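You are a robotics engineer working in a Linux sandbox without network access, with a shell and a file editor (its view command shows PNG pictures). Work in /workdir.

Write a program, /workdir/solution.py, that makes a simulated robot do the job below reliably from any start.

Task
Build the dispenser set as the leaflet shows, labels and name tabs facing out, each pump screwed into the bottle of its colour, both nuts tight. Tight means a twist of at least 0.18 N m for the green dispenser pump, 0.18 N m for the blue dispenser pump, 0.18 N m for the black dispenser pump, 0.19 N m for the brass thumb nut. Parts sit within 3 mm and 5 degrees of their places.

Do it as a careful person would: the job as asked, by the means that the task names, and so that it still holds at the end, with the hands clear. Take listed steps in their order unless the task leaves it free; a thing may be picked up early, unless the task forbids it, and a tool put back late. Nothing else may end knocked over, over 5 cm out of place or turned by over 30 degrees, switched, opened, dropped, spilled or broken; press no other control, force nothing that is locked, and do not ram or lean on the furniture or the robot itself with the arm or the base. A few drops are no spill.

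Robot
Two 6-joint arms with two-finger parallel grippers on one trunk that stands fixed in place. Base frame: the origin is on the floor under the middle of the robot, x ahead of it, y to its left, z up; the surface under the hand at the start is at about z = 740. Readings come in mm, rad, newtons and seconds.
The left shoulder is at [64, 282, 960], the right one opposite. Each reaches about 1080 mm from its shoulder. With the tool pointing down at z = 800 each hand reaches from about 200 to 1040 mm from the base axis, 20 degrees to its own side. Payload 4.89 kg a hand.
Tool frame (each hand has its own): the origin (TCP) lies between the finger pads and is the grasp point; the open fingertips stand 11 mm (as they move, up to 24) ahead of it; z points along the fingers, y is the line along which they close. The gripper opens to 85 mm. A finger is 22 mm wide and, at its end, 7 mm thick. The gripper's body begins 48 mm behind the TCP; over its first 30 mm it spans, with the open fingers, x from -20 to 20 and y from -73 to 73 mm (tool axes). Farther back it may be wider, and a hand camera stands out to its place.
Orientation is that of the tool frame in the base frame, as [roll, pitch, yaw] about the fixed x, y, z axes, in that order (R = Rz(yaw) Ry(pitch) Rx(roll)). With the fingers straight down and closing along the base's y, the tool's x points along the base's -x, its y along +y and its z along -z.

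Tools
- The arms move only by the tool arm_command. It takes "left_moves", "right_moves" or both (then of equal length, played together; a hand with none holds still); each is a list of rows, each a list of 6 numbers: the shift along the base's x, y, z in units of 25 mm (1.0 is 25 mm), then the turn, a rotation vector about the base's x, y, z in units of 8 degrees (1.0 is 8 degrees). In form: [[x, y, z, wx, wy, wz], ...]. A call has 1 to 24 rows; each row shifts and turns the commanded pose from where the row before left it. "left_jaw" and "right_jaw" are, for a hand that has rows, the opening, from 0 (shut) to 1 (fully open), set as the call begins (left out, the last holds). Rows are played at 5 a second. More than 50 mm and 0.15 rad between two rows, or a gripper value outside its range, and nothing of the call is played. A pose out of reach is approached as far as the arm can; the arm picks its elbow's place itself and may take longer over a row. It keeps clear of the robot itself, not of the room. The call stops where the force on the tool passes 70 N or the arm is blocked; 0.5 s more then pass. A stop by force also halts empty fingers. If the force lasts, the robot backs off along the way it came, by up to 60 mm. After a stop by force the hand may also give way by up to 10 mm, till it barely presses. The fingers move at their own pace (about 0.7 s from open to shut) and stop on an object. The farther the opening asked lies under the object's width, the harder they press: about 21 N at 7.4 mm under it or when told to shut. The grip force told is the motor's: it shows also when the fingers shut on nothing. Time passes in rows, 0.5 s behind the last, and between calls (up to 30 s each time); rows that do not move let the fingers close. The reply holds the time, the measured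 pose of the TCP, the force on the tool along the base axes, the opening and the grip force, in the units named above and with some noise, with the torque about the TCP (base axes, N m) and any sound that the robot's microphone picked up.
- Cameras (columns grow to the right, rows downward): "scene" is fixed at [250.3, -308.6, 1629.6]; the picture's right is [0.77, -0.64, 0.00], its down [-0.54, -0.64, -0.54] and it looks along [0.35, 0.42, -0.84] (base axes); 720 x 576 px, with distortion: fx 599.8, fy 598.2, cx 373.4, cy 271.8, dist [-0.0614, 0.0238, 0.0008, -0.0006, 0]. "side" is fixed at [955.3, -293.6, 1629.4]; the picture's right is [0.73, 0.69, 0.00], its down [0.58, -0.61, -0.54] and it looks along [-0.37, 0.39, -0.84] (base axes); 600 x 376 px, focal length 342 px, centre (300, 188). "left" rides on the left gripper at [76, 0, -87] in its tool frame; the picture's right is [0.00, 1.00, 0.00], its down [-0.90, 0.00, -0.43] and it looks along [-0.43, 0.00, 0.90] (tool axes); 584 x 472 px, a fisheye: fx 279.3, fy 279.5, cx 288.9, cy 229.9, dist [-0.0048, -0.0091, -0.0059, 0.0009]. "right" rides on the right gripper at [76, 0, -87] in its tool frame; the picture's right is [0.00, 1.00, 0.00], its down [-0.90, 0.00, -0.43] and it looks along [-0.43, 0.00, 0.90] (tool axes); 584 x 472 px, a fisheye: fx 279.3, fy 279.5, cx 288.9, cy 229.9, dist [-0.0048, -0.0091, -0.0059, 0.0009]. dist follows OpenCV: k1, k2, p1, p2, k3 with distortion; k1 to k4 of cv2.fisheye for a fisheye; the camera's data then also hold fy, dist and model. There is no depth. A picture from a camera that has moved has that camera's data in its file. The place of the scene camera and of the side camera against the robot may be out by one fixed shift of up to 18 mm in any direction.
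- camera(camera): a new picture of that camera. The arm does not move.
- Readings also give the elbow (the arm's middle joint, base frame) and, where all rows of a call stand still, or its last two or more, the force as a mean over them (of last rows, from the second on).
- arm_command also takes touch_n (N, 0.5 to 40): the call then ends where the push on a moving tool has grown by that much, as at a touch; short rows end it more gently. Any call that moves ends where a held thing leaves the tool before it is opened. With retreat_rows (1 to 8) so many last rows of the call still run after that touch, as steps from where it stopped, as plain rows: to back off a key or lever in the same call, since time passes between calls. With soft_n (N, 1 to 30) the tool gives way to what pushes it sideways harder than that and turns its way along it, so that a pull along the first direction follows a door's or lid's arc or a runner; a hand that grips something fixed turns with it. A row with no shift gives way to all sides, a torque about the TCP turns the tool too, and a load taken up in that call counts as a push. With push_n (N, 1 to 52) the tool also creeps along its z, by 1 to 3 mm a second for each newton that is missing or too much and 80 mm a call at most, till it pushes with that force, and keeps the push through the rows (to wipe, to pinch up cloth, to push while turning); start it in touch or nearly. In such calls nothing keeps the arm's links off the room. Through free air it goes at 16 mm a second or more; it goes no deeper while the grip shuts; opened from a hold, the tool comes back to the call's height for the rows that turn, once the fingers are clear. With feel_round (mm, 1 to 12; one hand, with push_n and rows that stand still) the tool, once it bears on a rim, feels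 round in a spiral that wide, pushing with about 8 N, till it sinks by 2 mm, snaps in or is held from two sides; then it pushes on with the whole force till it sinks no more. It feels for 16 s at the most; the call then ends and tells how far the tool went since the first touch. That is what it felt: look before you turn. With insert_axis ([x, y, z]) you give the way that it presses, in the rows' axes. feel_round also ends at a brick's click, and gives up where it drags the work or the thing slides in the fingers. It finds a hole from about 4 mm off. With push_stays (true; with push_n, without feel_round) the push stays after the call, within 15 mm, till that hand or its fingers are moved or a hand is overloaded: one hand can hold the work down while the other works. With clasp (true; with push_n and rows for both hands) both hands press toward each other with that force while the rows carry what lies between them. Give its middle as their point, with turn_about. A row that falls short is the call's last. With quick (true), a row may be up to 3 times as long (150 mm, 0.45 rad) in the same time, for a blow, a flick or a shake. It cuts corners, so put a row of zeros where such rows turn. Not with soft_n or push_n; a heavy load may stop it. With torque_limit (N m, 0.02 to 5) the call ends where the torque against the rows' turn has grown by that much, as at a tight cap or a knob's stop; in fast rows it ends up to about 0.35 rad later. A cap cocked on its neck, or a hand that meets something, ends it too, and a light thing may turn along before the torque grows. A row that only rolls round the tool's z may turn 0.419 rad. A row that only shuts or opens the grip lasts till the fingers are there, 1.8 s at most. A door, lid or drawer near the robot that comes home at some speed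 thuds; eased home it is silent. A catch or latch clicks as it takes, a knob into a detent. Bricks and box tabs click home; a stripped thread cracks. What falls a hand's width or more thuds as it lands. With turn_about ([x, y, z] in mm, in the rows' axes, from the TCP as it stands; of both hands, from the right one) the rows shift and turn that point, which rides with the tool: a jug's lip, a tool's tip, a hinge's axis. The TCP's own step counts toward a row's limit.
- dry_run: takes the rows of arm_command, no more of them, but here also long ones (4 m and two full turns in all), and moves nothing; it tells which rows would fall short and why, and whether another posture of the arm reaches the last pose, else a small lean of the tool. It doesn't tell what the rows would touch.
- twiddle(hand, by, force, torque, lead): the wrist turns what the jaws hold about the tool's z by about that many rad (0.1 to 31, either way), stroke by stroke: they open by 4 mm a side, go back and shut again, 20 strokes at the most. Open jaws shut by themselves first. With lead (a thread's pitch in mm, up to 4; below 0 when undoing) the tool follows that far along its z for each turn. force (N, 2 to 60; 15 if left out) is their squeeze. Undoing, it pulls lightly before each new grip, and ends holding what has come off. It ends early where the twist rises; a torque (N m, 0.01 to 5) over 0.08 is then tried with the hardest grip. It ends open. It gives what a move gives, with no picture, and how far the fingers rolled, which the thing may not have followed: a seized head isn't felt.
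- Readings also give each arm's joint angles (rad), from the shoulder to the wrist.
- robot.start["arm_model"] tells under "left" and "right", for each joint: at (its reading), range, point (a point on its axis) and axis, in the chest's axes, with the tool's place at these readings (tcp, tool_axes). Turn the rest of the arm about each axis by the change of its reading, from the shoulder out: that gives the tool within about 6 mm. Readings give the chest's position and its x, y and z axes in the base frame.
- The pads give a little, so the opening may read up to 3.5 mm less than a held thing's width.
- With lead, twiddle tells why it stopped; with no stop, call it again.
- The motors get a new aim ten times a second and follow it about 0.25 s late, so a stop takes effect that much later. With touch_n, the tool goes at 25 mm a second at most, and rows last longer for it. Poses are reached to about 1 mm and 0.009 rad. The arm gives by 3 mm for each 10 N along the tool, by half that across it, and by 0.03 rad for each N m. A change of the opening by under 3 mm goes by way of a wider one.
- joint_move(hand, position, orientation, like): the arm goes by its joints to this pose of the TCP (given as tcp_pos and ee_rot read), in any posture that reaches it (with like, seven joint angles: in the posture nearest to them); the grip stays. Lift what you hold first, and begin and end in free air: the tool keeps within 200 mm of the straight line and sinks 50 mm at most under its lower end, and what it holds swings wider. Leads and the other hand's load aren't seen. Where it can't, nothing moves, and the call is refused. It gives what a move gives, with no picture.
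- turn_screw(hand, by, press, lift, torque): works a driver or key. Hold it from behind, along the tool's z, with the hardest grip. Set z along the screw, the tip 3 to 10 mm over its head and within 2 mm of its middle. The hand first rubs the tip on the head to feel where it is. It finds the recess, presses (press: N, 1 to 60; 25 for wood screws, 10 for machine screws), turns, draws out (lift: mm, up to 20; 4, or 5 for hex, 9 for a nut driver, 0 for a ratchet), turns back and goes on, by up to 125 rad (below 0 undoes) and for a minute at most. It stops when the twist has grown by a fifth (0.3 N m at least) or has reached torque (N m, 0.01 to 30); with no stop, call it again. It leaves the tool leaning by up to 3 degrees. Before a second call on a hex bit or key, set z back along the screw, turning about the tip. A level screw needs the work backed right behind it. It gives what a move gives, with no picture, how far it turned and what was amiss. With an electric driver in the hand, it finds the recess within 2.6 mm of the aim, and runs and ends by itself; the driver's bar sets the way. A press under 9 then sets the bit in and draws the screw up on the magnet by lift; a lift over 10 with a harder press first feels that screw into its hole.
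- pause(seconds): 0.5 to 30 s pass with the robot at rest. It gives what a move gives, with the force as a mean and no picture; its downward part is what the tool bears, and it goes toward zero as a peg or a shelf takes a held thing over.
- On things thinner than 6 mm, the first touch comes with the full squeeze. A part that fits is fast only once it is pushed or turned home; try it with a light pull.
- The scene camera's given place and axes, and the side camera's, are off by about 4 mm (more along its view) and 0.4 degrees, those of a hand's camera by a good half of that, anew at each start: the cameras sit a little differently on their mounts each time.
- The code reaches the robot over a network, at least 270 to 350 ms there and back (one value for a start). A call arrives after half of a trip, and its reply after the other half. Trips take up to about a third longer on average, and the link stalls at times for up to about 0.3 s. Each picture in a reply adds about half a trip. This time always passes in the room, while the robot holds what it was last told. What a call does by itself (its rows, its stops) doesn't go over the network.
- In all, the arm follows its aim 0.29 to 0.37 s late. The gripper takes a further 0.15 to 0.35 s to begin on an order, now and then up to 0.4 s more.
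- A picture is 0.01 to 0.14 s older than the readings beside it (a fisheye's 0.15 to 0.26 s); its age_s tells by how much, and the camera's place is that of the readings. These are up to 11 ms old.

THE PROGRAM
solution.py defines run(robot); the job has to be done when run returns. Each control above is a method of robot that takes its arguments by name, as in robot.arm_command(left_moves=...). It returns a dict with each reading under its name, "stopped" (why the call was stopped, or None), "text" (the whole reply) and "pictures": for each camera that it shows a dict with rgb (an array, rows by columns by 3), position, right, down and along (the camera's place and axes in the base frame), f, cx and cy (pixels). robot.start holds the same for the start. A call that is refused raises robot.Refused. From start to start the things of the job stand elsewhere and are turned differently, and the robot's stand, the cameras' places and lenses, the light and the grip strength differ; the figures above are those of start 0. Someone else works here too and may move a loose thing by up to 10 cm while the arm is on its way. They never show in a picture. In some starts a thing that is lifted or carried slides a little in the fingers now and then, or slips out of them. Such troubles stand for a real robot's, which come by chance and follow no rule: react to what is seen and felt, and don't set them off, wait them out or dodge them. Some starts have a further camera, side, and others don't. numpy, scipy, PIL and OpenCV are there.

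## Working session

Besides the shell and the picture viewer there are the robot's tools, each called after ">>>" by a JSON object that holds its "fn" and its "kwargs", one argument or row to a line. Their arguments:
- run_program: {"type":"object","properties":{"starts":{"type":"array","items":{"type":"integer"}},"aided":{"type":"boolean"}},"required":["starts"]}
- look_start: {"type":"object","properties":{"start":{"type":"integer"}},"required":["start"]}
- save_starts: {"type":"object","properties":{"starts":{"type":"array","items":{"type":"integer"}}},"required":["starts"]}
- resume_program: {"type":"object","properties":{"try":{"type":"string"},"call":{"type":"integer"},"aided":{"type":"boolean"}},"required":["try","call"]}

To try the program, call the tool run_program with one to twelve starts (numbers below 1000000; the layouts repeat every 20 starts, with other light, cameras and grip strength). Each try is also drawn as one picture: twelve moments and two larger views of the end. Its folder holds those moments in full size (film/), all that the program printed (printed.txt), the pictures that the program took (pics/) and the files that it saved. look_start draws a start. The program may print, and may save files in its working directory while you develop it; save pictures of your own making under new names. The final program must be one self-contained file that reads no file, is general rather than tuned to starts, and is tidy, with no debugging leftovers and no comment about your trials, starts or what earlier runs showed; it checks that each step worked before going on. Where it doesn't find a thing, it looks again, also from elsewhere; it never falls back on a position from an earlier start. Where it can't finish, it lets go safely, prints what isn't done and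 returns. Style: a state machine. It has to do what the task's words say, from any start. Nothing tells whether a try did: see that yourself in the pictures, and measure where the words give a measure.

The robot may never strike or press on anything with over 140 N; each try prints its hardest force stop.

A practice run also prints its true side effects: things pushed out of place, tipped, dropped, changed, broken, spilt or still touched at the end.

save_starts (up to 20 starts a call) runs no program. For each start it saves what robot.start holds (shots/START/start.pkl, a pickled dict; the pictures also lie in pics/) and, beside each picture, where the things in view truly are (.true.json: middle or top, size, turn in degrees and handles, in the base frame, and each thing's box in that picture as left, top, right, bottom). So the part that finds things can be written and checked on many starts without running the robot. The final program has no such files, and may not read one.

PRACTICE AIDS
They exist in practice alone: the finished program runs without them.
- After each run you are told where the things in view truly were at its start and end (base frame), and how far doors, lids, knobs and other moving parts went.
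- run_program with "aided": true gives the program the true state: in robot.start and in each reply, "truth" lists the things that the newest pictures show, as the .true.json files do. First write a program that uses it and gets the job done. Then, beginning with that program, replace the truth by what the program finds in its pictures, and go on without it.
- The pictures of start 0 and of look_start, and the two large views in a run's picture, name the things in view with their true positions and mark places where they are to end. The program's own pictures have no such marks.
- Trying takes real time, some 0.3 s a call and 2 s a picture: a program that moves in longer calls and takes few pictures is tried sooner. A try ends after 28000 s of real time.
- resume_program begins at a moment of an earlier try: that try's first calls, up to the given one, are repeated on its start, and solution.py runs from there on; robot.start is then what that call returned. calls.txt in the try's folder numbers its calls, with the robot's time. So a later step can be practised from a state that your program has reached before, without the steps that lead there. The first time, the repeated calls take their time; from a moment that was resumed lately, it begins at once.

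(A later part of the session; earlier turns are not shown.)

```bash
cd /workdir && ls -la . src dev runs && wc -l src/*.py && cat src/10_geometry.py src/20_vision.py src/30_shapes.py
```

```text
.:
total 44
drwxr-xr-x  9 agent agent 4096 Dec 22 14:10 .
drwxr-xr-x 22 root  root  4096 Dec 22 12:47 ..
drwxr-xr-x  3 agent agent 4096 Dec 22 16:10 dev
drwxr-xr-x  2 agent agent 4096 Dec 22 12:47 pics
drwxr-xr-x 24 agent agent 4096 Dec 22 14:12 runs
drwxr-xr-x 22 agent agent 4096 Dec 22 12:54 shots
-rw-r--r--  1 agent agent  190 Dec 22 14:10 solution.py
drwxr-xr-x  2 agent agent 4096 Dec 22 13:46 src
drwxr-xr-x  3 agent agent 4096 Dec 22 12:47 start0
-rw-r--r--  1 agent agent  687 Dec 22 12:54 tt.py
drwxr-xr-x  2 agent agent 4096 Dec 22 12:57 v

dev:
total 116
drwxr-xr-x 3 agent agent 4096 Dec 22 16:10 .
drwxr-xr-x 9 agent agent 4096 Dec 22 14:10 ..
drwxr-xr-x 2 agent agent 4096 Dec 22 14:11 __pycache__
-rw-r--r-- 1 agent agent 6054 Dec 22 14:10 aid.py
-rw-r--r-- 1 agent agent 1672 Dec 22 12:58 ba.py
-rw-r--r-- 1 agent agent 2407 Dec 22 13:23 cam.py
-rw-r--r-- 1 agent agent 1549 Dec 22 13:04 core.py
-rw-r--r-- 1 agent agent 1584 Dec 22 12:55 e1.py
-rw-r--r-- 1 agent agent 2025 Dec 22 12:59 e2.py
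-rw-r--r-- 1 agent agent  343 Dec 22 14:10 ed.py
-rwxr-xr-x 1 agent agent  509 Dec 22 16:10 lg
-rw-r--r-- 1 agent agent 1734 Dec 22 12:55 lib0.py
-rw-r--r-- 1 agent agent 1223 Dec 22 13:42 plan20.py
-rw-r--r-- 1 agent agent 1782 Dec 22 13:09 rec.py
-rw-r--r-- 1 agent agent  436 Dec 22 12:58 t.py
-rw-r--r-- 1 agent agent 1625 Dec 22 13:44 t10.py
-rw-r--r-- 1 agent agent  447 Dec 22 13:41 t11.py
-rw-r--r-- 1 agent agent 1300 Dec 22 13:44 t12.py
-rw-r--r-- 1 agent agent  731 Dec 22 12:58 t2.py
-rw-r--r-- 1 agent agent  340 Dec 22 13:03 t3.py
-rw-r--r-- 1 agent agent  961 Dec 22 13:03 t4.py
-rw-r--r-- 1 agent agent 1001 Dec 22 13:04 t5.py
-rw-r--r-- 1 agent agent  737 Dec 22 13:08 t6.py
-rw-r--r-- 1 agent agent 1156 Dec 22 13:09 t7.py
-rw-r--r-- 1 agent agent 1845 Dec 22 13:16 t8.py
-rw-r--r-- 1 agent agent  504 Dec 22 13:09 t9.py
-rw-r--r-- 1 agent agent 1552 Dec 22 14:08 vw.py
-rw-r--r-- 1 agent agent  576 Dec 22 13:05 x.py

runs:
total 96
drwxr-xr-x 24 agent agent 4096 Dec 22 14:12 .
drwxr-xr-x  9 agent agent 4096 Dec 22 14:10 ..
drwxr-xr-x  3 agent agent 4096 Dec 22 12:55 002_start6
drwxr-xr-x  4 agent agent 4096 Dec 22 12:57 003_start6
drwxr-xr-x  4 agent agent 4096 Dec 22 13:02 004_start6
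drwxr-xr-x  4 agent agent 4096 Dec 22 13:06 005_start6
drwxr-xr-x  4 agent agent 4096 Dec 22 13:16 006_start26
drwxr-xr-x  4 agent agent 4096 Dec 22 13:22 007_start26
drwxr-xr-x  4 agent agent 4096 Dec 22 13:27 008_start26
drwxr-xr-x  4 agent agent 4096 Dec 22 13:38 009_start26
drwxr-xr-x  4 agent agent 4096 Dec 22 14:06 010_start1
drwxr-xr-x  4 agent agent 4096 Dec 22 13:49 010_start12
drwxr-xr-x  4 agent agent 4096 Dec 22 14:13 011_start102
drwxr-xr-x  4 agent agent 4096 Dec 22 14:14 011_start103
drwxr-xr-x  4 agent agent 4096 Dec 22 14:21 011_start104
drwxr-xr-x  4 agent agent 4096 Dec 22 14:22 011_start105
drwxr-xr-x  4 agent agent 4096 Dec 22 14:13 011_start107
drwxr-xr-x  4 agent agent 4096 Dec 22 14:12 011_start108
drwxr-xr-x  4 agent agent 4096 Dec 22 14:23 011_start109
drwxr-xr-x  4 agent agent 4096 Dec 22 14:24 011_start110
drwxr-xr-x  4 agent agent 4096 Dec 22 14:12 011_start112
drwxr-xr-x  4 agent agent 4096 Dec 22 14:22 011_start114
drwxr-xr-x  4 agent agent 4096 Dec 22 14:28 011_start117
drwxr-xr-x  4 agent agent 4096 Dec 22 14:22 011_start118

src:
total 68
drwxr-xr-x 2 agent agent  4096 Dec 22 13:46 .
drwxr-xr-x 9 agent agent  4096 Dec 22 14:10 ..
-rw-r--r-- 1 agent agent  7691 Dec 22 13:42 10_geometry.py
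-rw-r--r-- 1 agent agent 11884 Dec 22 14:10 20_vision.py
-rw-r--r-- 1 agent agent  2462 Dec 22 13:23 30_shapes.py
-rw-r--r-- 1 agent agent  5327 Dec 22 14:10 40_parts.py
-rw-r--r-- 1 agent agent  7446 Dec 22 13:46 50_arm.py
-rw-r--r-- 1 agent agent  6365 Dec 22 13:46 60_bench.py
-rw-r--r-- 1 agent agent 11557 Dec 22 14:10 80_job.py
  207 src/10_geometry.py
  241 src/20_vision.py
   61 src/30_shapes.py
  128 src/40_parts.py
  152 src/50_arm.py
  121 src/60_bench.py
  276 src/80_job.py
 1186 total
import enum
import functools
import itertools
from collections import namedtuple

import cv2
import numpy as np
from scipy.spatial import ConvexHull
from scipy.spatial.transform import Rotation

# Lengths are in mm and angles in degrees, unless a name says otherwise.

# --------------------------------------------------------------------------
# Geometry
# --------------------------------------------------------------------------

X, Y, Z = np.eye(3)


def turn(vector):
    """The rotation matrix of a rotation vector."""
    return cv2.Rodrigues(np.radians(np.asarray(vector, float)))[0]


def turn_of(matrix):
    """The rotation vector of a rotation matrix."""
    return Rotation.from_matrix(matrix).as_rotvec(degrees=True)


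def wrap(angle, period=360.0):
    return (angle + period / 2) % period - period / 2


def length(vector):
    return np.linalg.norm(vector, axis=-1)


def unit(vector):
    return vector / (length(vector)[..., None] + 1e-12)


def heading(vector):
    return float(np.degrees(np.arctan2(vector[1], vector[0])))


class Pose:
    """A frame: its origin p, and its axes as the columns of R."""

    def __init__(self, p=(0, 0, 0), R=None):
        self.p = np.array(p, float)
        self.R = np.eye(3) if R is None else np.array(R, float)

    def __matmul__(self, other):
        return Pose(self.at(other.p), self.R @ other.R)

    def __repr__(self):
        x, y, z = self.p
        return f"[{x:.1f}, {y:.1f}, {z:.1f}] yaw {self.yaw:.1f} tilt {self.tilt:.1f}"

    def at(self, points):
        return np.asarray(points, float) @ self.R.T + self.p

    def inv(self):
        return Pose(-self.p @ self.R, self.R.T)

    def shifted(self, shift):
        return Pose(self.p + shift, self.R)

    def at_height(self, z):
        return Pose([self.p[0], self.p[1], z], self.R)

    def turned(self, vector, about=None):
        """Turned about the outer frame's axes, through a point (or its own origin)."""
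        about = self.p if about is None else about
        matrix = turn(vector)
        return Pose(about + matrix @ (self.p - about), matrix @ self.R)

    def nudged(self, step):
        """Shifted by step[:3] and turned by step[3:], in its own axes."""
        return self @ Pose(step[:3], turn(step[3:]))

    def step_to(self, other):
        """The step with which nudged() gives the other pose."""
        relative = self.inv() @ other
        return np.r_[relative.p, turn_of(relative.R)]

    @property
    def yaw(self):
        return heading(self.R[:, 0])

    @property
    def tilt(self):
        return float(np.degrees(np.arccos(np.clip(self.R[2, 2], -1, 1))))


def level(x, y, z, yaw=0.0):
    return Pose([x, y, z], turn(yaw * Z))


def pointing_down(yaw=0.0, lean=0.0):
    """Tool axes. At yaw 0 the fingers close along y; a lean points them towards +x."""
    return turn(yaw * Z) @ turn(-lean * Y) @ np.diag([-1.0, 1.0, -1.0])


def corners(xs, ys, zs):
    return np.array(list(itertools.product(xs, ys, zs)), float)


def disc(centre, radius, step):
    """The points of a level grid around a centre, the nearest first."""
    ticks = np.arange(-(radius // step), radius // step + 1) * step
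    shifts = corners(ticks, ticks, [0])
    shifts = shifts[np.argsort(length(shifts), kind="stable")]
    return centre + shifts[length(shifts) <= radius]


def skin(block, spacing):
    """Points all over the convex hull of a set of points."""
    hull = ConvexHull(block)
    points = [block[hull.vertices]]
    for a, b, c in block[hull.simplices]:
        count = int(length(np.array([a - b, b - c, c - a])).max() / spacing * 2) + 1
        u, v = np.triu_indices(count + 1)
        points.append((np.outer(u, a) + np.outer(v - u, b) + np.outer(count - v, c)) / count)
    points = np.vstack(points)
    return points[np.unique(np.rint(points / spacing), axis=0, return_index=True)[1]]


def balls(points, radius):
    """Rows of x, y, z and radius."""
    return np.c_[points, np.full(len(points), float(radius))]


class Solid:
    """A box whose upright edges are rounded. A single number for an axis is a half size."""

    def __init__(self, xs, ys, zs, radius=0.0, frame=Pose()):
        self.bounds = np.array([(-span, span) if np.isscalar(span) else span for span in (xs, ys, zs)], float)
        self.radius, self.frame = radius, frame
        self.middle = frame.at(self.bounds.mean(1))
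        self.half = np.ptp(self.bounds, axis=1) / 2

    def moved(self, pose):
        return Solid(*self.bounds, self.radius, pose @ self.frame)

    def distance(self, points):
        over = abs((points - self.middle) @ self.frame.R) - self.half
        flat, up = over[..., :2] + self.radius, over[..., 2]
        side = length(np.maximum(flat, 0)) + np.minimum(flat.max(-1), 0) - self.radius
        return np.hypot(np.maximum(side, 0), np.maximum(up, 0)) + np.minimum(np.maximum(side, up), 0)

    def block(self):
        """The solid as a convex set of points."""
        core = corners(*np.outer(self.half - [self.radius, self.radius, 0], (-1, 1)))
        ring = np.array([turn(angle * Z) @ X for angle in range(0, 360, 30)]) * self.radius
        points = np.unique((core[:, None] + ring).reshape(-1, 3).round(6), axis=0)
        return self.middle + points @ self.frame.R.T


# --------------------------------------------------------------------------
# The hand's shape, in the tool frame
# --------------------------------------------------------------------------

FULL_OPENING = 85.0
CAMERA = np.array([76.0, 0.0, -87.0])


def fingertip(opening):
    """How far the fingertips stand ahead of the TCP."""
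    return float(np.interp(opening, [0, 20, 28, 38, 48, 60, 72, 85],
                           [23.7, 23.9, 23.5, 22.6, 21.2, 18.9, 15.7, 11.0]))


def gripper_blocks(opening):
    """The fingers, their links and the palm, as convex sets of points in the tool frame."""
    half, tip = opening / 2, fingertip(opening)
    knuckle_y = np.interp(opening, [0, 38, 85], [62, 67, 69])
    knuckle_z = np.interp(opening, [0, 38, 85], [-62, -75, -91])
    pad = corners((-11, 11), (half, half + 7.5), (tip, tip - 38))
    back = corners((-11, 11), (half + 6, half + 13), (tip - 6, tip - 38))
    links = np.vstack([corners((-14, 14), (half + 1, half + 13), [tip - 38]),
                       corners((-14, 14), [half + 31], [tip - 45]),
                       corners((-14, 14), [knuckle_y], [knuckle_z]),
                       corners((-20, 20), (half + 1, half + 13), [tip - 46]),
                       corners((-20, 20), (6, 30), [-84])])
    palm = np.vstack([corners((-12, 12), (-20, 20), [-49]), corners((-18, 18), (-40, 40), [-85])])
    return [block * [1, side, 1] for block in (pad, back, links) for side in (-1, 1)] + [palm]


@functools.cache
def hand_balls(opening):
    """Balls that cover the hand, with some room to spare."""
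    blocks = gripper_blocks(opening) + [corners((-54, -30), (-22, 22), (-85, -121)),
                                        corners((64, 97), (-16, 16), (-84, -115)),
                                        corners((35, 66), (-16, 16), (-105, -126)),
                                        corners((-20, 20), (-45, 45), (-85, -102)),
                                        Solid(38, 38, (-205, -102), 38).block()]
    return np.vstack([balls(skin(block, 5), 1.5) for block in blocks[:4]]
                     + [balls(skin(block, 9), 4) for block in blocks[4:]])


def viewpoint(target, distance, bearing, slant):
    """The tool pose whose camera looks at a target along a bearing, slant degrees off the vertical."""
    axes = pointing_down(bearing, slant - 15)
    return Pose(target - distance * pointing_down(bearing, slant)[:, 2] - axes @ CAMERA, axes)


# --------------------------------------------------------------------------
# Pictures, and fitting a part's edges to them
# --------------------------------------------------------------------------

class Mount:
    """How a hand camera sits against its stated place, as a step for Pose.nudged."""

    SPREAD = np.array([3.0, 3.0, 6.0, 0.4, 0.4, 0.4])

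    def __init__(self):
        self.error = np.zeros(6)


class View:
    """A picture of a hand camera, balanced so that the table is grey."""

    def __init__(self, picture, mount, tool, opening):
        left, _, right = np.linalg.svd(np.array([picture[k] for k in ("right", "down", "along")]).T)
        self.stated = Pose(picture["position"], left @ right)
        self.mount = mount
        self.focal = np.array([picture["f"], picture.get("fy", picture["f"])])
        self.centre = np.array([picture["cx"], picture["cy"]])
        self.dist = np.array(picture["dist"][:4], float)
        self.rgb = picture["rgb"].astype(np.float32)
        self.clear = self._lens_circle()
        self.hide(tool.at(block) for block in gripper_blocks(opening))
        self._balance()

    @property
    def pose(self):
        return self.stated.nudged(self.mount.error)

    def _lens_circle(self):
        rows, columns = np.indices(self.rgb.shape[:2])
        inside = np.hypot(columns - self.centre[0], rows - self.centre[1]) < 1.03 * self.focal[0]
        inside[:3] = inside[-3:] = inside[:, :3] = inside[:, -3:] = False
        return inside.astype(np.uint8)

    def _balance(self):
        pixels = self.rgb[::3, ::3][self.clear[::3, ::3] > 0] + 1
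        grey = pixels.mean(1)
        bright = pixels[(grey >= np.median(grey)) & (grey <= np.percentile(grey, 97))]
        tint = np.log(bright / bright.mean(1, keepdims=True))
        cast = np.zeros(3)
        for width in (0.12, 0.08, 0.05, 0.03, 0.03):
            weight = np.exp(-0.5 * (length(tint - cast) / width) ** 2) + 1e-12
            cast = weight @ tint / weight.sum()
        self.rgb *= (np.exp(-cast) / np.percentile(grey, 80)).astype(np.float32)
        self.log = np.log(cv2.GaussianBlur(self.rgb, (0, 0), 0.7) + 0.08)

    def hide(self, blocks, margin=6):
        """Leave out what lies behind these convex sets of points."""
        for block in blocks:
            first, second = np.triu_indices(len(block), 1)
            share = np.linspace(0, 1, 6)[:, None, None]
            points = (block[first] * share + block[second] * (1 - share)).reshape(-1, 3)
            hull = cv2.convexHull(np.rint(self.project(points)).astype(np.int32))
            cv2.fillConvexPoly(self.clear, hull, 0)
            cv2.polylines(self.clear, [hull], True, 0, 2 * margin)

    def _bend(self, angle):
        square = angle * angle
        k1, k2, k3, k4 = self.dist
        return 1 + square * (k1 + square * (k2 + square * (k3 + square * k4)))

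    def project(self, points):
        pose = self.pose
        local = (points - pose.p) @ pose.R
        radius = np.hypot(local[..., 0], local[..., 1]) + 1e-9
        angle = np.minimum(np.arctan2(radius, local[..., 2]), 1.5)
        return local[..., :2] * (angle * self._bend(angle) / radius)[..., None] * self.focal + self.centre

    def ray(self, pixels):
        flat = (np.asarray(pixels, float) - self.centre) / self.focal
        angle = radius = length(flat)[..., None] + 1e-9
        for _ in range(8):
            angle = radius / self._bend(angle)
        return np.concatenate([flat / radius * np.sin(angle), np.cos(angle)], -1) @ self.pose.R.T

    def on_level(self, pixels, z):
        """Where the rays through these pixels meet the height z."""
        ray, eye = self.ray(pixels), self.pose.p
        return eye + ray * (z - eye[2]) / np.minimum(ray[..., 2:], -0.02)

    def sees(self, pixels):
        return sample(self.clear, pixels, cv2.INTER_NEAREST) > 0


def sample(image, pixels, how=cv2.INTER_LINEAR):
    """The image's values at an array of (column, row) places; zero outside of it."""
    flat = pixels.reshape(-1, 2)
    padded = np.zeros(((len(flat) // 512 + 1) * 512, 2), np.float32)
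    padded[:len(flat)] = flat
    values = cv2.remap(image, padded.reshape(-1, 512, 2), None, how)
    return values.reshape(len(padded), -1)[:len(flat)].reshape(pixels.shape[:-1] + image.shape[2:])


class Edges:
    """Points along a part's edges, in its own frame.

    Each has the edge's direction (along), the way off the part (out) and the normals of the faces
    beside it. It shows where just one of those faces is seen; a rim or a print has only one.
    Going out, the colour weighted by tint rises; where signed is 0, it may also fall.
    """

    FIELDS = ("point", "along", "out", "face", "other_face", "tint")

    def __init__(self, point, along, out, face, other_face, tint, signed=1):
        for name, value in zip(self.FIELDS, (point, along, out, face, other_face, tint)):
            setattr(self, name, np.array(np.broadcast_to(value, np.shape(point)), float))
        self.signed = np.array(np.broadcast_to(signed, len(point)))

    def __add__(self, other):
        return Edges(*(np.concatenate([getattr(self, name), getattr(other, name)])
                       for name in self.FIELDS + ("signed",)))

    def __getitem__(self, which):
        return Edges(*(getattr(self, name)[which] for name in self.FIELDS + ("signed",)))

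    def showing(self, eye):
        """Which points show from the eye (or from each of several eyes), given in the part's frame."""
        sight = unit(eye[..., None, :] - self.point)
        first, second = (sight * self.face).sum(-1), (sight * self.other_face).sum(-1)
        return np.where(self.other_face.any(1), (first > 0) != (second > 0), first > 0.2)


class Match:
    """The edge in one view that lies nearest to each showing point of a part."""

    STEP = 0.5

    def __init__(self, edges, pose, view, reach):
        edges = edges[edges.showing(pose.inv().at(view.pose.p))]
        pixel = view.project(pose.at(edges.point))
        along = unit(view.project(pose.at(edges.point + 0.2 * edges.along)) - pixel)
        normal = along[:, ::-1] * [1, -1]
        outward = view.project(pose.at(edges.point + 0.2 * edges.out)) - pixel
        normal *= np.where((normal * outward).sum(1) < 0, -1, 1)[:, None]
        offset, strength = self._strongest(edges, view, pixel, along, normal, reach)
        target = pixel + offset[:, None] * normal
        seen = view.sees(pixel) & view.sees(target)
        found = seen & (strength > 0.035)
        self.view, self.expected = view, int(seen.sum())
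        self.point, self.target, self.normal = edges.point[found], target[found], normal[found]
        self.weight = np.minimum(strength[found] / 0.12, 1)

    def _strongest(self, edges, view, pixel, along, normal, reach):
        offsets = np.arange(-reach - 1.5, reach + 1.6, self.STEP)
        line = pixel[:, None] + offsets[:, None] * normal[:, None]
        colour = sum(sample(view.rgb, line + side * along[:, None], cv2.INTER_CUBIC)
                     for side in (-1.5, -0.5, 0.5, 1.5)) / 4
        value, grey = (colour * edges.tint[:, None]).sum(2), colour.mean(2)
        slope = value[:, 4:] + value[:, 3:-1] - value[:, 1:-3] - value[:, :-4]
        slope = np.where(edges.signed[:, None], slope, abs(slope)) / 1.5
        before, here, after = slope[:, :-2], slope[:, 1:-1], slope[:, 2:]
        strength = np.where((here >= before) & (here > after), here, 0) / (grey[:, 3:-3] + 0.15)
        offsets = offsets[3:-3]
        merit = np.sqrt(np.clip(strength, 0, 0.5)) * np.exp(-0.7 * (offsets / reach) ** 2)
        best = np.arange(len(pixel)), merit.argmax(1)
        fine = (after - before)[best] / (2 * np.maximum((2 * here - before - after)[best], 1e-6))
        return offsets[best[1]] + self.STEP * np.clip(fine, -0.5, 0.5), strength[best]

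    def misses(self, pose):
        return ((self.view.project(pose.at(self.point)) - self.target) * self.normal).sum(1)


class Fit:
    """A part's pose as fitted to its edges in some views, beginning at a guess.

    spread says how far the guess may be off, as a step in the part's own axes (0 holds it fixed).
    The mounts that are named are fitted along with it. quality is the share of the expected edge
    points that were found in their place, and doubt is what is left of the spread.
    """

    def __init__(self, edges, guess, views, spread, reaches=(6, 4, 2.5, 2, 2), mounts=()):
        self.guess, self.mounts = guess, mounts
        spread = np.concatenate([spread] + [mount.SPREAD for mount in mounts]).astype(float)
        state = np.concatenate([np.zeros(6)] + [mount.error for mount in mounts])
        free = np.flatnonzero(spread)
        prior = np.diag(spread[free] ** -2)
        for reach in reaches:
            self.matches = [Match(edges, self._take(state), view, reach) for view in views]
            misses = self._misses(state)
            slopes = np.stack([(self._misses(state + 0.01 * np.eye(len(state))[i]) - misses) / 0.01
                               for i in free], 1)
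            trust = np.concatenate([match.weight for match in self.matches])
            step = np.zeros(len(free))
            for width in reach * np.array([0.8, 0.5, 0.3, 0.25, 0.25]):
                weighted = slopes.T * trust / (1 + ((misses + slopes @ step) / width) ** 2)
                certainty = weighted @ slopes + prior
                step = -np.linalg.solve(certainty, weighted @ misses + prior @ state[free])
            state[free] += step
        self.pose = self._take(state)
        self.expected = sum(match.expected for match in self.matches)
        self.quality = float((abs(self._misses(state)) < 1.0).sum() / max(self.expected, 12))
        doubt = np.zeros(len(state))
        doubt[free] = np.sqrt(np.diag(np.linalg.inv(certainty)))
        self.doubt = doubt[:6]

    def _take(self, state):
        for index, mount in enumerate(self.mounts, 1):
            mount.error = state[6 * index:6 * index + 6].copy()
        return self.guess.nudged(state[:6])

    def _misses(self, state):
        pose = self._take(state)
        return np.concatenate([match.misses(pose) for match in self.matches])


def contrast(edges, origins, axes, views, gap):
    """For a part at each of many origins: how well the colour steps across its edges (-1 to 1)."""
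    total, count = np.zeros(len(origins)), np.zeros(len(origins))
    for view in views:
        inner, outer = (view.project(origins[:, None] + (edges.point + side * gap * edges.out) @ axes.T)
                        for side in (-1, 1))
        showing = edges.showing((view.pose.p - origins) @ axes)
        seen = showing & view.sees(inner) & view.sees(outer)
        rise = ((sample(view.log, outer) - sample(view.log, inner)) * edges.tint).sum(2)
        total += (np.tanh(np.where(edges.signed, rise, abs(rise)) / 0.3) * seen).sum(1)
        count += 0.6 * seen.sum(1) + 0.4 * showing.sum(1)
    return total / np.maximum(count, 8)


def search(edges, around, views, radius, step, yaws=(0,), keep=1):
    """The best (score, pose) pairs on a level grid around a pose, which is also turned by each yaw."""
    ticks = np.arange(-(radius // step), radius // step + 1) * step
    shifts = corners(ticks, ticks, [0])
    origins = around.p + shifts[length(shifts) <= radius]
    found = []
    for yaw in yaws:
        axes = turn(yaw * Z) @ around.R
        scores = np.concatenate([contrast(edges, part, axes, views, max(0.6 * step, 1.5))
                                 for part in np.array_split(origins, len(origins) // 1500 + 1)])
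        found += [(scores[i], Pose(origins[i], axes)) for i in np.argsort(-scores)[:8 * keep - 7]]
    best = []
    for score, pose in sorted(found, key=lambda pair: -pair[0]):
        if len(best) < keep and all(length(pose.p - other.p) > 3 * step for _, other in best):
            best.append((score, pose))
    return best


# --------------------------------------------------------------------------
# The parts' shapes. A part's frame has its origin under its middle and x along its length.
# --------------------------------------------------------------------------

DARK = np.ones(3) / 3
NO_FACE = np.zeros(3)


def outline(size_x, size_y, radius, spacing):
    """Points round a rounded rectangle in the plane z = 0, and their outward normals."""
    points, normals = [], []
    for quarter in range(4):
        half_out, half_side = np.roll([size_x / 2, size_y / 2], quarter)
        axes = turn(90 * quarter * Z)
        straight = half_side - radius
        count = int(np.ceil(2 * straight / spacing))
        for side in (np.arange(count) + 0.5) / max(count, 1) * 2 * straight - straight:
            points.append(axes @ [half_out, side, 0])
            normals.append(axes @ X)
        count = int(round(radius * np.pi / 2 / spacing))
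        for angle in (np.arange(count) + 0.5) / max(count, 1) * 90:
            normal = turn(angle * Z) @ X
            points.append(axes @ ([half_out - radius, straight, 0] + radius * normal))
            normals.append(axes @ normal)
    return np.array(points), np.array(normals)


def rim(shape, middle, tint=DARK, signed=1, face=Z):
    """The edge of an opening in a level face."""
    points, normals = shape
    return Edges(points + middle, np.cross(Z, normals), normals, face, NO_FACE, tint, signed)


def slab(shape, bottom, top, tint=DARK, signed=1, middle=NO_FACE):
    """The upper and lower edges of an upright prism, as far as they bound it in a view."""
    points, normals = shape
    lower, upper = (Edges(points + middle + z * Z, np.cross(Z, normals), normals + 0.3 * face,
                          face, normals, tint, signed) for z, face in ((bottom, -Z), (top, Z)))
    return lower + upper


def circle(radius, spacing):
    return outline(2 * radius, 2 * radius, radius, spacing)


# The base's frame lies on the table under the middle pocket; the name tabs are on its -x side.
BASE_TOP = 32.0
POCKET_PITCH = 72.0
POST_Y = 128.0
TROUGH_X = -47.0
SLOT_X = -78.0


def base_edges(spacing):
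    edges = slab(outline(123.8, 291.8, 0, 2 * spacing), 0, BASE_TOP, [-0.6, -0.2, 1.0], middle=-30 * X)
    for y in (-POCKET_PITCH, 0, POCKET_PITCH):
        edges += rim(outline(39.7, 50.6, 16.3, spacing), [0, y, BASE_TOP])
        edges += rim(outline(6.2, 55.2, 0, spacing), [SLOT_X, y, BASE_TOP])
    return edges
```

```bash
cd /workdir && cat src/40_parts.py src/50_arm.py
```

```text
# --------------------------------------------------------------------------
# The parts
# --------------------------------------------------------------------------

# pose: the tool in the part's frame; opening: of the fingers on their way there.
Grasp = namedtuple("Grasp", "pose width opening cost")


def pinch(point, depth, yaw, lean, width, opening, cost=0.0):
    """A grasp at a point of the part, with the fingertips going past it by a depth."""
    pose = Pose(point, pointing_down(yaw, lean)).nudged([0, 0, depth - fingertip(width), 0, 0, 0])
    return Grasp(pose, width, opening, cost)


class Part:
    """What is known of one part. The subclasses describe each kind:

    solids   its shape
    stand    the shape of what it is stored in, with the part at the first of its rests
    rests    the ways it can rest, as poses over the table
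    grasps   the ways to hold it
    yaws     the turns of its goal at which it may be put in
    draw     how far it is lifted out of where it rests
    entry    how far over its goal it is clear of the set
    sunk     how far over its goal it may be let go of
    guides   the points of it that have to find their way in
    """

    stand = ()
    yaws = (0,)
    draw = 22.0
    guides = ((0, 0, 0),)
    pitch = None

    def __init__(self, name, colour, goal):
        self.name, self.colour, self.goal = name, colour, goal
        self.pose = None
        self.stored_at = None
        self.seated = False
        self.tight = False
        self.finished = False
        self.turned = 0.0
        self.setbacks = 0
        self.balls = balls(np.vstack([skin(solid.block(), 8) for solid in self.solids]), 0)

    def top(self, pose):
        return pose.at(self.balls[:, :3])[:, 2].max()


class Bottle(Part):
    solids = (Solid(24.5, 19, (0, 106), 16), Solid(13, 13, (106, 128), 13))
    rests = (Pose(),)
    grasps = [pinch([0, 0, 82 + abs(lean) / 6], 8, yaw, lean, 38, opening, abs(lean) + (58 - opening))
              for yaw in (0, 180) for lean in range(-48, 49, 12) for opening in (58, 48)]
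    entry, sunk = 31.0, 3.0


class Bar(Part):
    solids = (Solid(143, 24, (0, 4)),)
    stand = (Solid((-107, -95), 32, (-14, 0)), Solid((95, 107), 32, (-14, 0)), Solid(100, 5, (-14, -10)))
    rests = (level(0, 0, 14), Pose())
    grasps = [pinch([0, 0, 2], depth, yaw, lean, 48, 64, abs(lean) + 9 - depth)
              for yaw in (0, 180) for lean in (-15, 0, 15) for depth in (9, 0.4)]
    yaws = (0, 180)
    entry, sunk = 23.0, 2.5
    guides = ((POST_Y, 0, 0), (-POST_Y, 0, 0))


class Nut(Part):
    solids = (Solid(13.5, 13.5, (0, 14), 13.5),)
    rests = (Pose(),)
    grasps = [pinch([0, 0, 7], depth, yaw, lean, 27, opening, abs(lean) + (43 - opening))
              for yaw in range(0, 360, 10) for lean, depth in ((0, 4), (-15, 2.5), (15, 2.5), (-28, 0), (28, 0))
              for opening in (43, 35)]
    yaws = range(0, 360, 30)
    entry, sunk = 16.0, 9.0
    pitch, thread = 1.0, 2160.0
    turning, turning_yaws = pinch([0, 0, 7], 3.5, 0, 0, 27, 37), range(0, 360, 30)


class Pump(Part):
    """Its frame lies under the collar, with x along the nozzle."""

    solids = (Solid(14, 14, (0, 17), 14), Solid(8, 8, (17, 33), 8), Solid(10, 10, (33, 48), 10),
              Solid((0, 32), 5, (38, 48), 4), Solid(2.5, 2.5, (-108, 0), 2.5))
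    stand = (Solid(36, 29, (-115, 0)), Solid(36, 45, (-115, -111)))
    stand = tuple(solid.moved(level(0, 0, 0, 90)) for solid in stand)
    rests = (level(0, 0, 115),)
    grasps = [pinch([0, 0, 9], depth, yaw, side * lean, 28, 41, lean)
              for yaw in (0, 180) for side in (-1, 1) for lean, depth in ((0, 3.5), (12, 3.5), (22, 3), (32, 1.5))]
    yaws = (174,)
    draw, entry, sunk = 125.0, 131.0, 7.5
    pitch, thread = 3.0, 530.0
    turning, turning_yaws = pinch([0, 0, 9], 3.5, 0, 0, 28, 39), (0, 180)


class Trough(Part):
    solids = (Solid(110, 18, (0, 2.5)), Solid((-110, -107), 18, (0, 16)), Solid((107, 110), 18, (0, 16)),
              Solid(110, (-18, -15), (0, 16)), Solid(110, (15, 18), (0, 16)))
    rests = (Pose(),)
    grasps = [pinch([x, 0, 12], 3.4, yaw, 18, 3, 20) for x in (-108.6, 108.6) for yaw in (90, 270)]
    yaws = (0, 180)
    entry, sunk = 13.0, 2.5
    guides = ((110, 0, 0), (-110, 0, 0))


class Tab(Part):
    solids = (Solid(27, 2.5, (0, 28)),)
    stand = (Solid(36, 20, (-5, 9)),)
    rests = (level(0, 0, 5), Pose())
    grasps = [pinch([0, 0, 20], depth, 90, lean, 54, 68, abs(lean - 15)) for lean, depth in ((15, 6), (22, 5), (30, 4), (0, 8))]
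    entry, sunk = 14.0, 3.0


def leaflet_parts(base):
    """All parts with their goals, in the order of the leaflet. Labels are on the parts' -y side."""
    def goal(x, y, z):
        return base @ level(x, y, z, -90)

    row = (("black", -POCKET_PITCH), ("blue", 0), ("green", POCKET_PITCH))
    return ([Bottle(f"{colour} bottle", colour, goal(0, y, 6)) for colour, y in row]
            + [Bar("locking bar", "steel", goal(0, 0, 114))]
            + [Nut(f"{side} nut", "brass", goal(0, y, 118)) for side, y in (("left", POST_Y), ("right", -POST_Y))]
            + [Pump(f"{colour} pump", colour, goal(0, y, 120)) for colour, y in row]
            + [Trough("drip trough", "black", goal(TROUGH_X, 0, 26))]
            + [Tab(f"{colour} name tab", colour, goal(SLOT_X, y, 22)) for colour, y in row])


# --------------------------------------------------------------------------
# One arm with its gripper and camera
# --------------------------------------------------------------------------

ROLL_LIMIT = 170.0

Posture = namedtuple("Posture", "spare bearing roll joints")


class Setback(Exception):
    """A step did not go as it should."""


class Arm:
    def __init__(self, robot, side):
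        self.robot, self.side = robot, side
        self.reply = robot.start
        self.aim = self.pose
        self.mount = Mount()
        self.outward = 1 if side == "left" else -1
        self.parking = Pose([380, 600 * self.outward, 1080], pointing_down())
        model = robot.start["arm_model"][side]
        points, axes = np.array(model["point"]), np.array(model["axis"])
        self.shoulder = np.array(robot.start["chest position"]) + points[0]
        self.wrist_offset = (points[6] - points[0]) @ axes[1]
        self.wrist_link = abs((points[6] - points[5]) @ axes[5])
        self.hand_length = abs((model["tcp"] - points[5]) @ axes[6])
        self.full_stretch = length(np.cross(np.diff(points[[1, 3, 4]], axis=0), axes[1])).sum()

    def reading(self, name):
        return np.array(self.reply[f"{self.side}_{name}"], float)

    @property
    def pose(self):
        return Pose(self.reading("tcp_pos"), Rotation.from_euler("xyz", self.reading("ee_rot")).as_matrix())

    @property
    def opening(self):
        return float(self.reading("width"))

    def posture(self, pose):
        """For a tool pose: the stretch to spare, the heading of the arm's plane, how far the last
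        joint is from the middle of its range, and the joints' places from the shoulder out."""
        pointing = pose.R[:, 2]
        wrist = pose.p - self.hand_length * pointing - self.shoulder
        bearing = heading(wrist) - np.degrees(np.arcsin(np.clip(self.wrist_offset / length(wrist[:2]), -1, 1)))
        across = turn(bearing * Z) @ Y
        link = unit(np.cross(pointing, across))
        bend = wrist - self.wrist_link * link
        forearm_end = bend - self.wrist_offset * across
        stretch = length(forearm_end)
        rise = np.sqrt(max(self.full_stretch ** 2 - stretch ** 2, 0)) / 2
        elbow = 0.53 * forearm_end + rise * np.cross(forearm_end / stretch, across)
        roll = heading([-pose.R[:, 0] @ link, -pose.R[:, 1] @ link])
        joints = self.shoulder + np.array([np.zeros(3), elbow, forearm_end, bend, wrist])
        return Posture(self.full_stretch - stretch, bearing, roll, joints)

    def reaches(self, pose):
        posture = self.posture(pose)
        return (posture.spare > 12 and abs(posture.roll) <= ROLL_LIMIT
                and length((posture.joints[-1] - self.shoulder)[:2]) > 230)

    def limbs(self, pose):
        """Balls that cover the arm down to the wrist."""
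        joints = self.posture(pose).joints
        return balls(np.vstack([np.linspace(a, b, count) for a, b, count in zip(joints, joints[1:], (8, 8, 4, 3))]), 72)

    def split(self, pose):
        """The tool's yaw, counted within the wrist's range, and its lean as a rotation vector."""
        _, _, z, w = Rotation.from_matrix(pose.R @ pointing_down()).as_quat()
        posture = self.posture(pose)
        near = posture.bearing + posture.roll
        yaw = near + wrap(2 * np.degrees(np.arctan2(z, w)) - near)
        return yaw, turn_of(turn(-yaw * Z) @ pose.R @ pointing_down())

    def line(self, start, end, speed):
        """The poses of the rows from one pose to another; fast lines ease in and out."""
        (yaw_a, lean_a), (yaw_b, lean_b) = self.split(start), self.split(end)
        angle = np.hypot(yaw_b - yaw_a, length(lean_b - lean_a))
        count = int(np.ceil(max(length(end.p - start.p) / (speed / 5), angle / 7.5, 1)))
        steps = np.r_[0.35, 0.7, np.ones(count - 2), 0.7, 0.35] if count > 2 and speed > 50 else np.ones(count)
        return [Pose(start.p + share * (end.p - start.p),
                     turn((yaw_a + share * (yaw_b - yaw_a)) * Z) @ turn(lean_a + share * (lean_b - lean_a))
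                     @ pointing_down()) for share in np.cumsum(steps) / steps.sum()]

    def play(self, poses, opening=None, **options):
        """Move through these poses, one to a row. Gives the reason of a stop, or None."""
        if opening is not None:
            options[f"{self.side}_jaw"] = float(np.clip(opening / FULL_OPENING, 0, 1))
        for first in range(0, len(poses), 24):
            track = [self.aim] + poses[first:first + 24]
            rows = [np.r_[(b.p - a.p) / 25, turn_of(b.R @ a.R.T) / 8].round(6).tolist()
                    for a, b in zip(track, track[1:])]
            self.reply = self.robot.arm_command(**{f"{self.side}_moves": rows}, **options)
            self.aim = self.pose if self.reply["stopped"] or "push_n" in options else track[-1]
            if self.reply["stopped"]:
                return self.reply["stopped"]
        return None

    def move(self, *targets, speed=220, opening=None):
        """Move through free air."""
        track = [self.aim, *targets]
        legs = [(a, b) for a, b in zip(track, track[1:]) if length(a.step_to(b)) > 0.01] or [track[:2]]
        stop = self.play([pose for a, b in legs for pose in self.line(a, b, speed)], opening)
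        if stop:
            raise Setback(f"the {self.side} arm was {stop}")
        self.aim = self.aim.nudged(0.25 * self.aim.step_to(self.pose))

    def settle(self, target, points=((0, 0, 0),), within=0.4):
        """Correct the aim till these points of the tool frame stand over their places.

        The arm ignores tiny moves, so each correction rides on a small hop.
        """
        for attempt in range(6):
            miss = (target.at(points) - self.pose.at(points)) * [1, 1, 0]
            if length(miss).max() < within + 0.06 * attempt:
                break
            gain = 0.8 if attempt == 0 else 0.5
            aim = self.aim.shifted(gain * miss.mean(0))
            if len(points) > 1:
                aim = aim.turned(0.5 * turn_of(target.R @ self.pose.R.T) * Z, aim.at(points).mean(0))
            self.play([aim.shifted(3 * Z), aim, aim])

    def feel(self, shift, force, speed=15):
        """Move by a shift, or till something pushes back. Tells whether it did."""
        return self.play(self.line(self.aim, self.aim.shifted(shift), speed), touch_n=force) is not None

    def twist(self, angle, step=23.5, pitch=0.0, rest=0, **options):
        """Turn clockwise about the vertical, following a thread. Gives the reason of a stop, or None."""
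        angles = np.linspace(0, angle, int(abs(angle) / step) + 2)[1:]
        poses = [self.aim.turned(-part * Z).shifted(-pitch * part / 360 * Z) for part in angles]
        return self.play(poses + rest * poses[-1:], **options)

    def grip(self, opening):
        """Set the fingers and wait till they stand."""
        self.play([self.aim] * 3, opening)
        return self.opening

    def torque(self, readings=3):
        """The mean twist against turning clockwise, in N m."""
        total = 0.0
        for _ in range(readings):
            self.reply = self.robot.pause(seconds=0.5)
            total += self.reading("ft_torque")[2]
        return total / readings

    def look(self):
        self.reply = self.robot.pause(seconds=0.5)
        picture = self.robot.camera(camera=self.side)["pictures"][self.side]
        return View(picture, self.mount, self.pose, self.opening)
```

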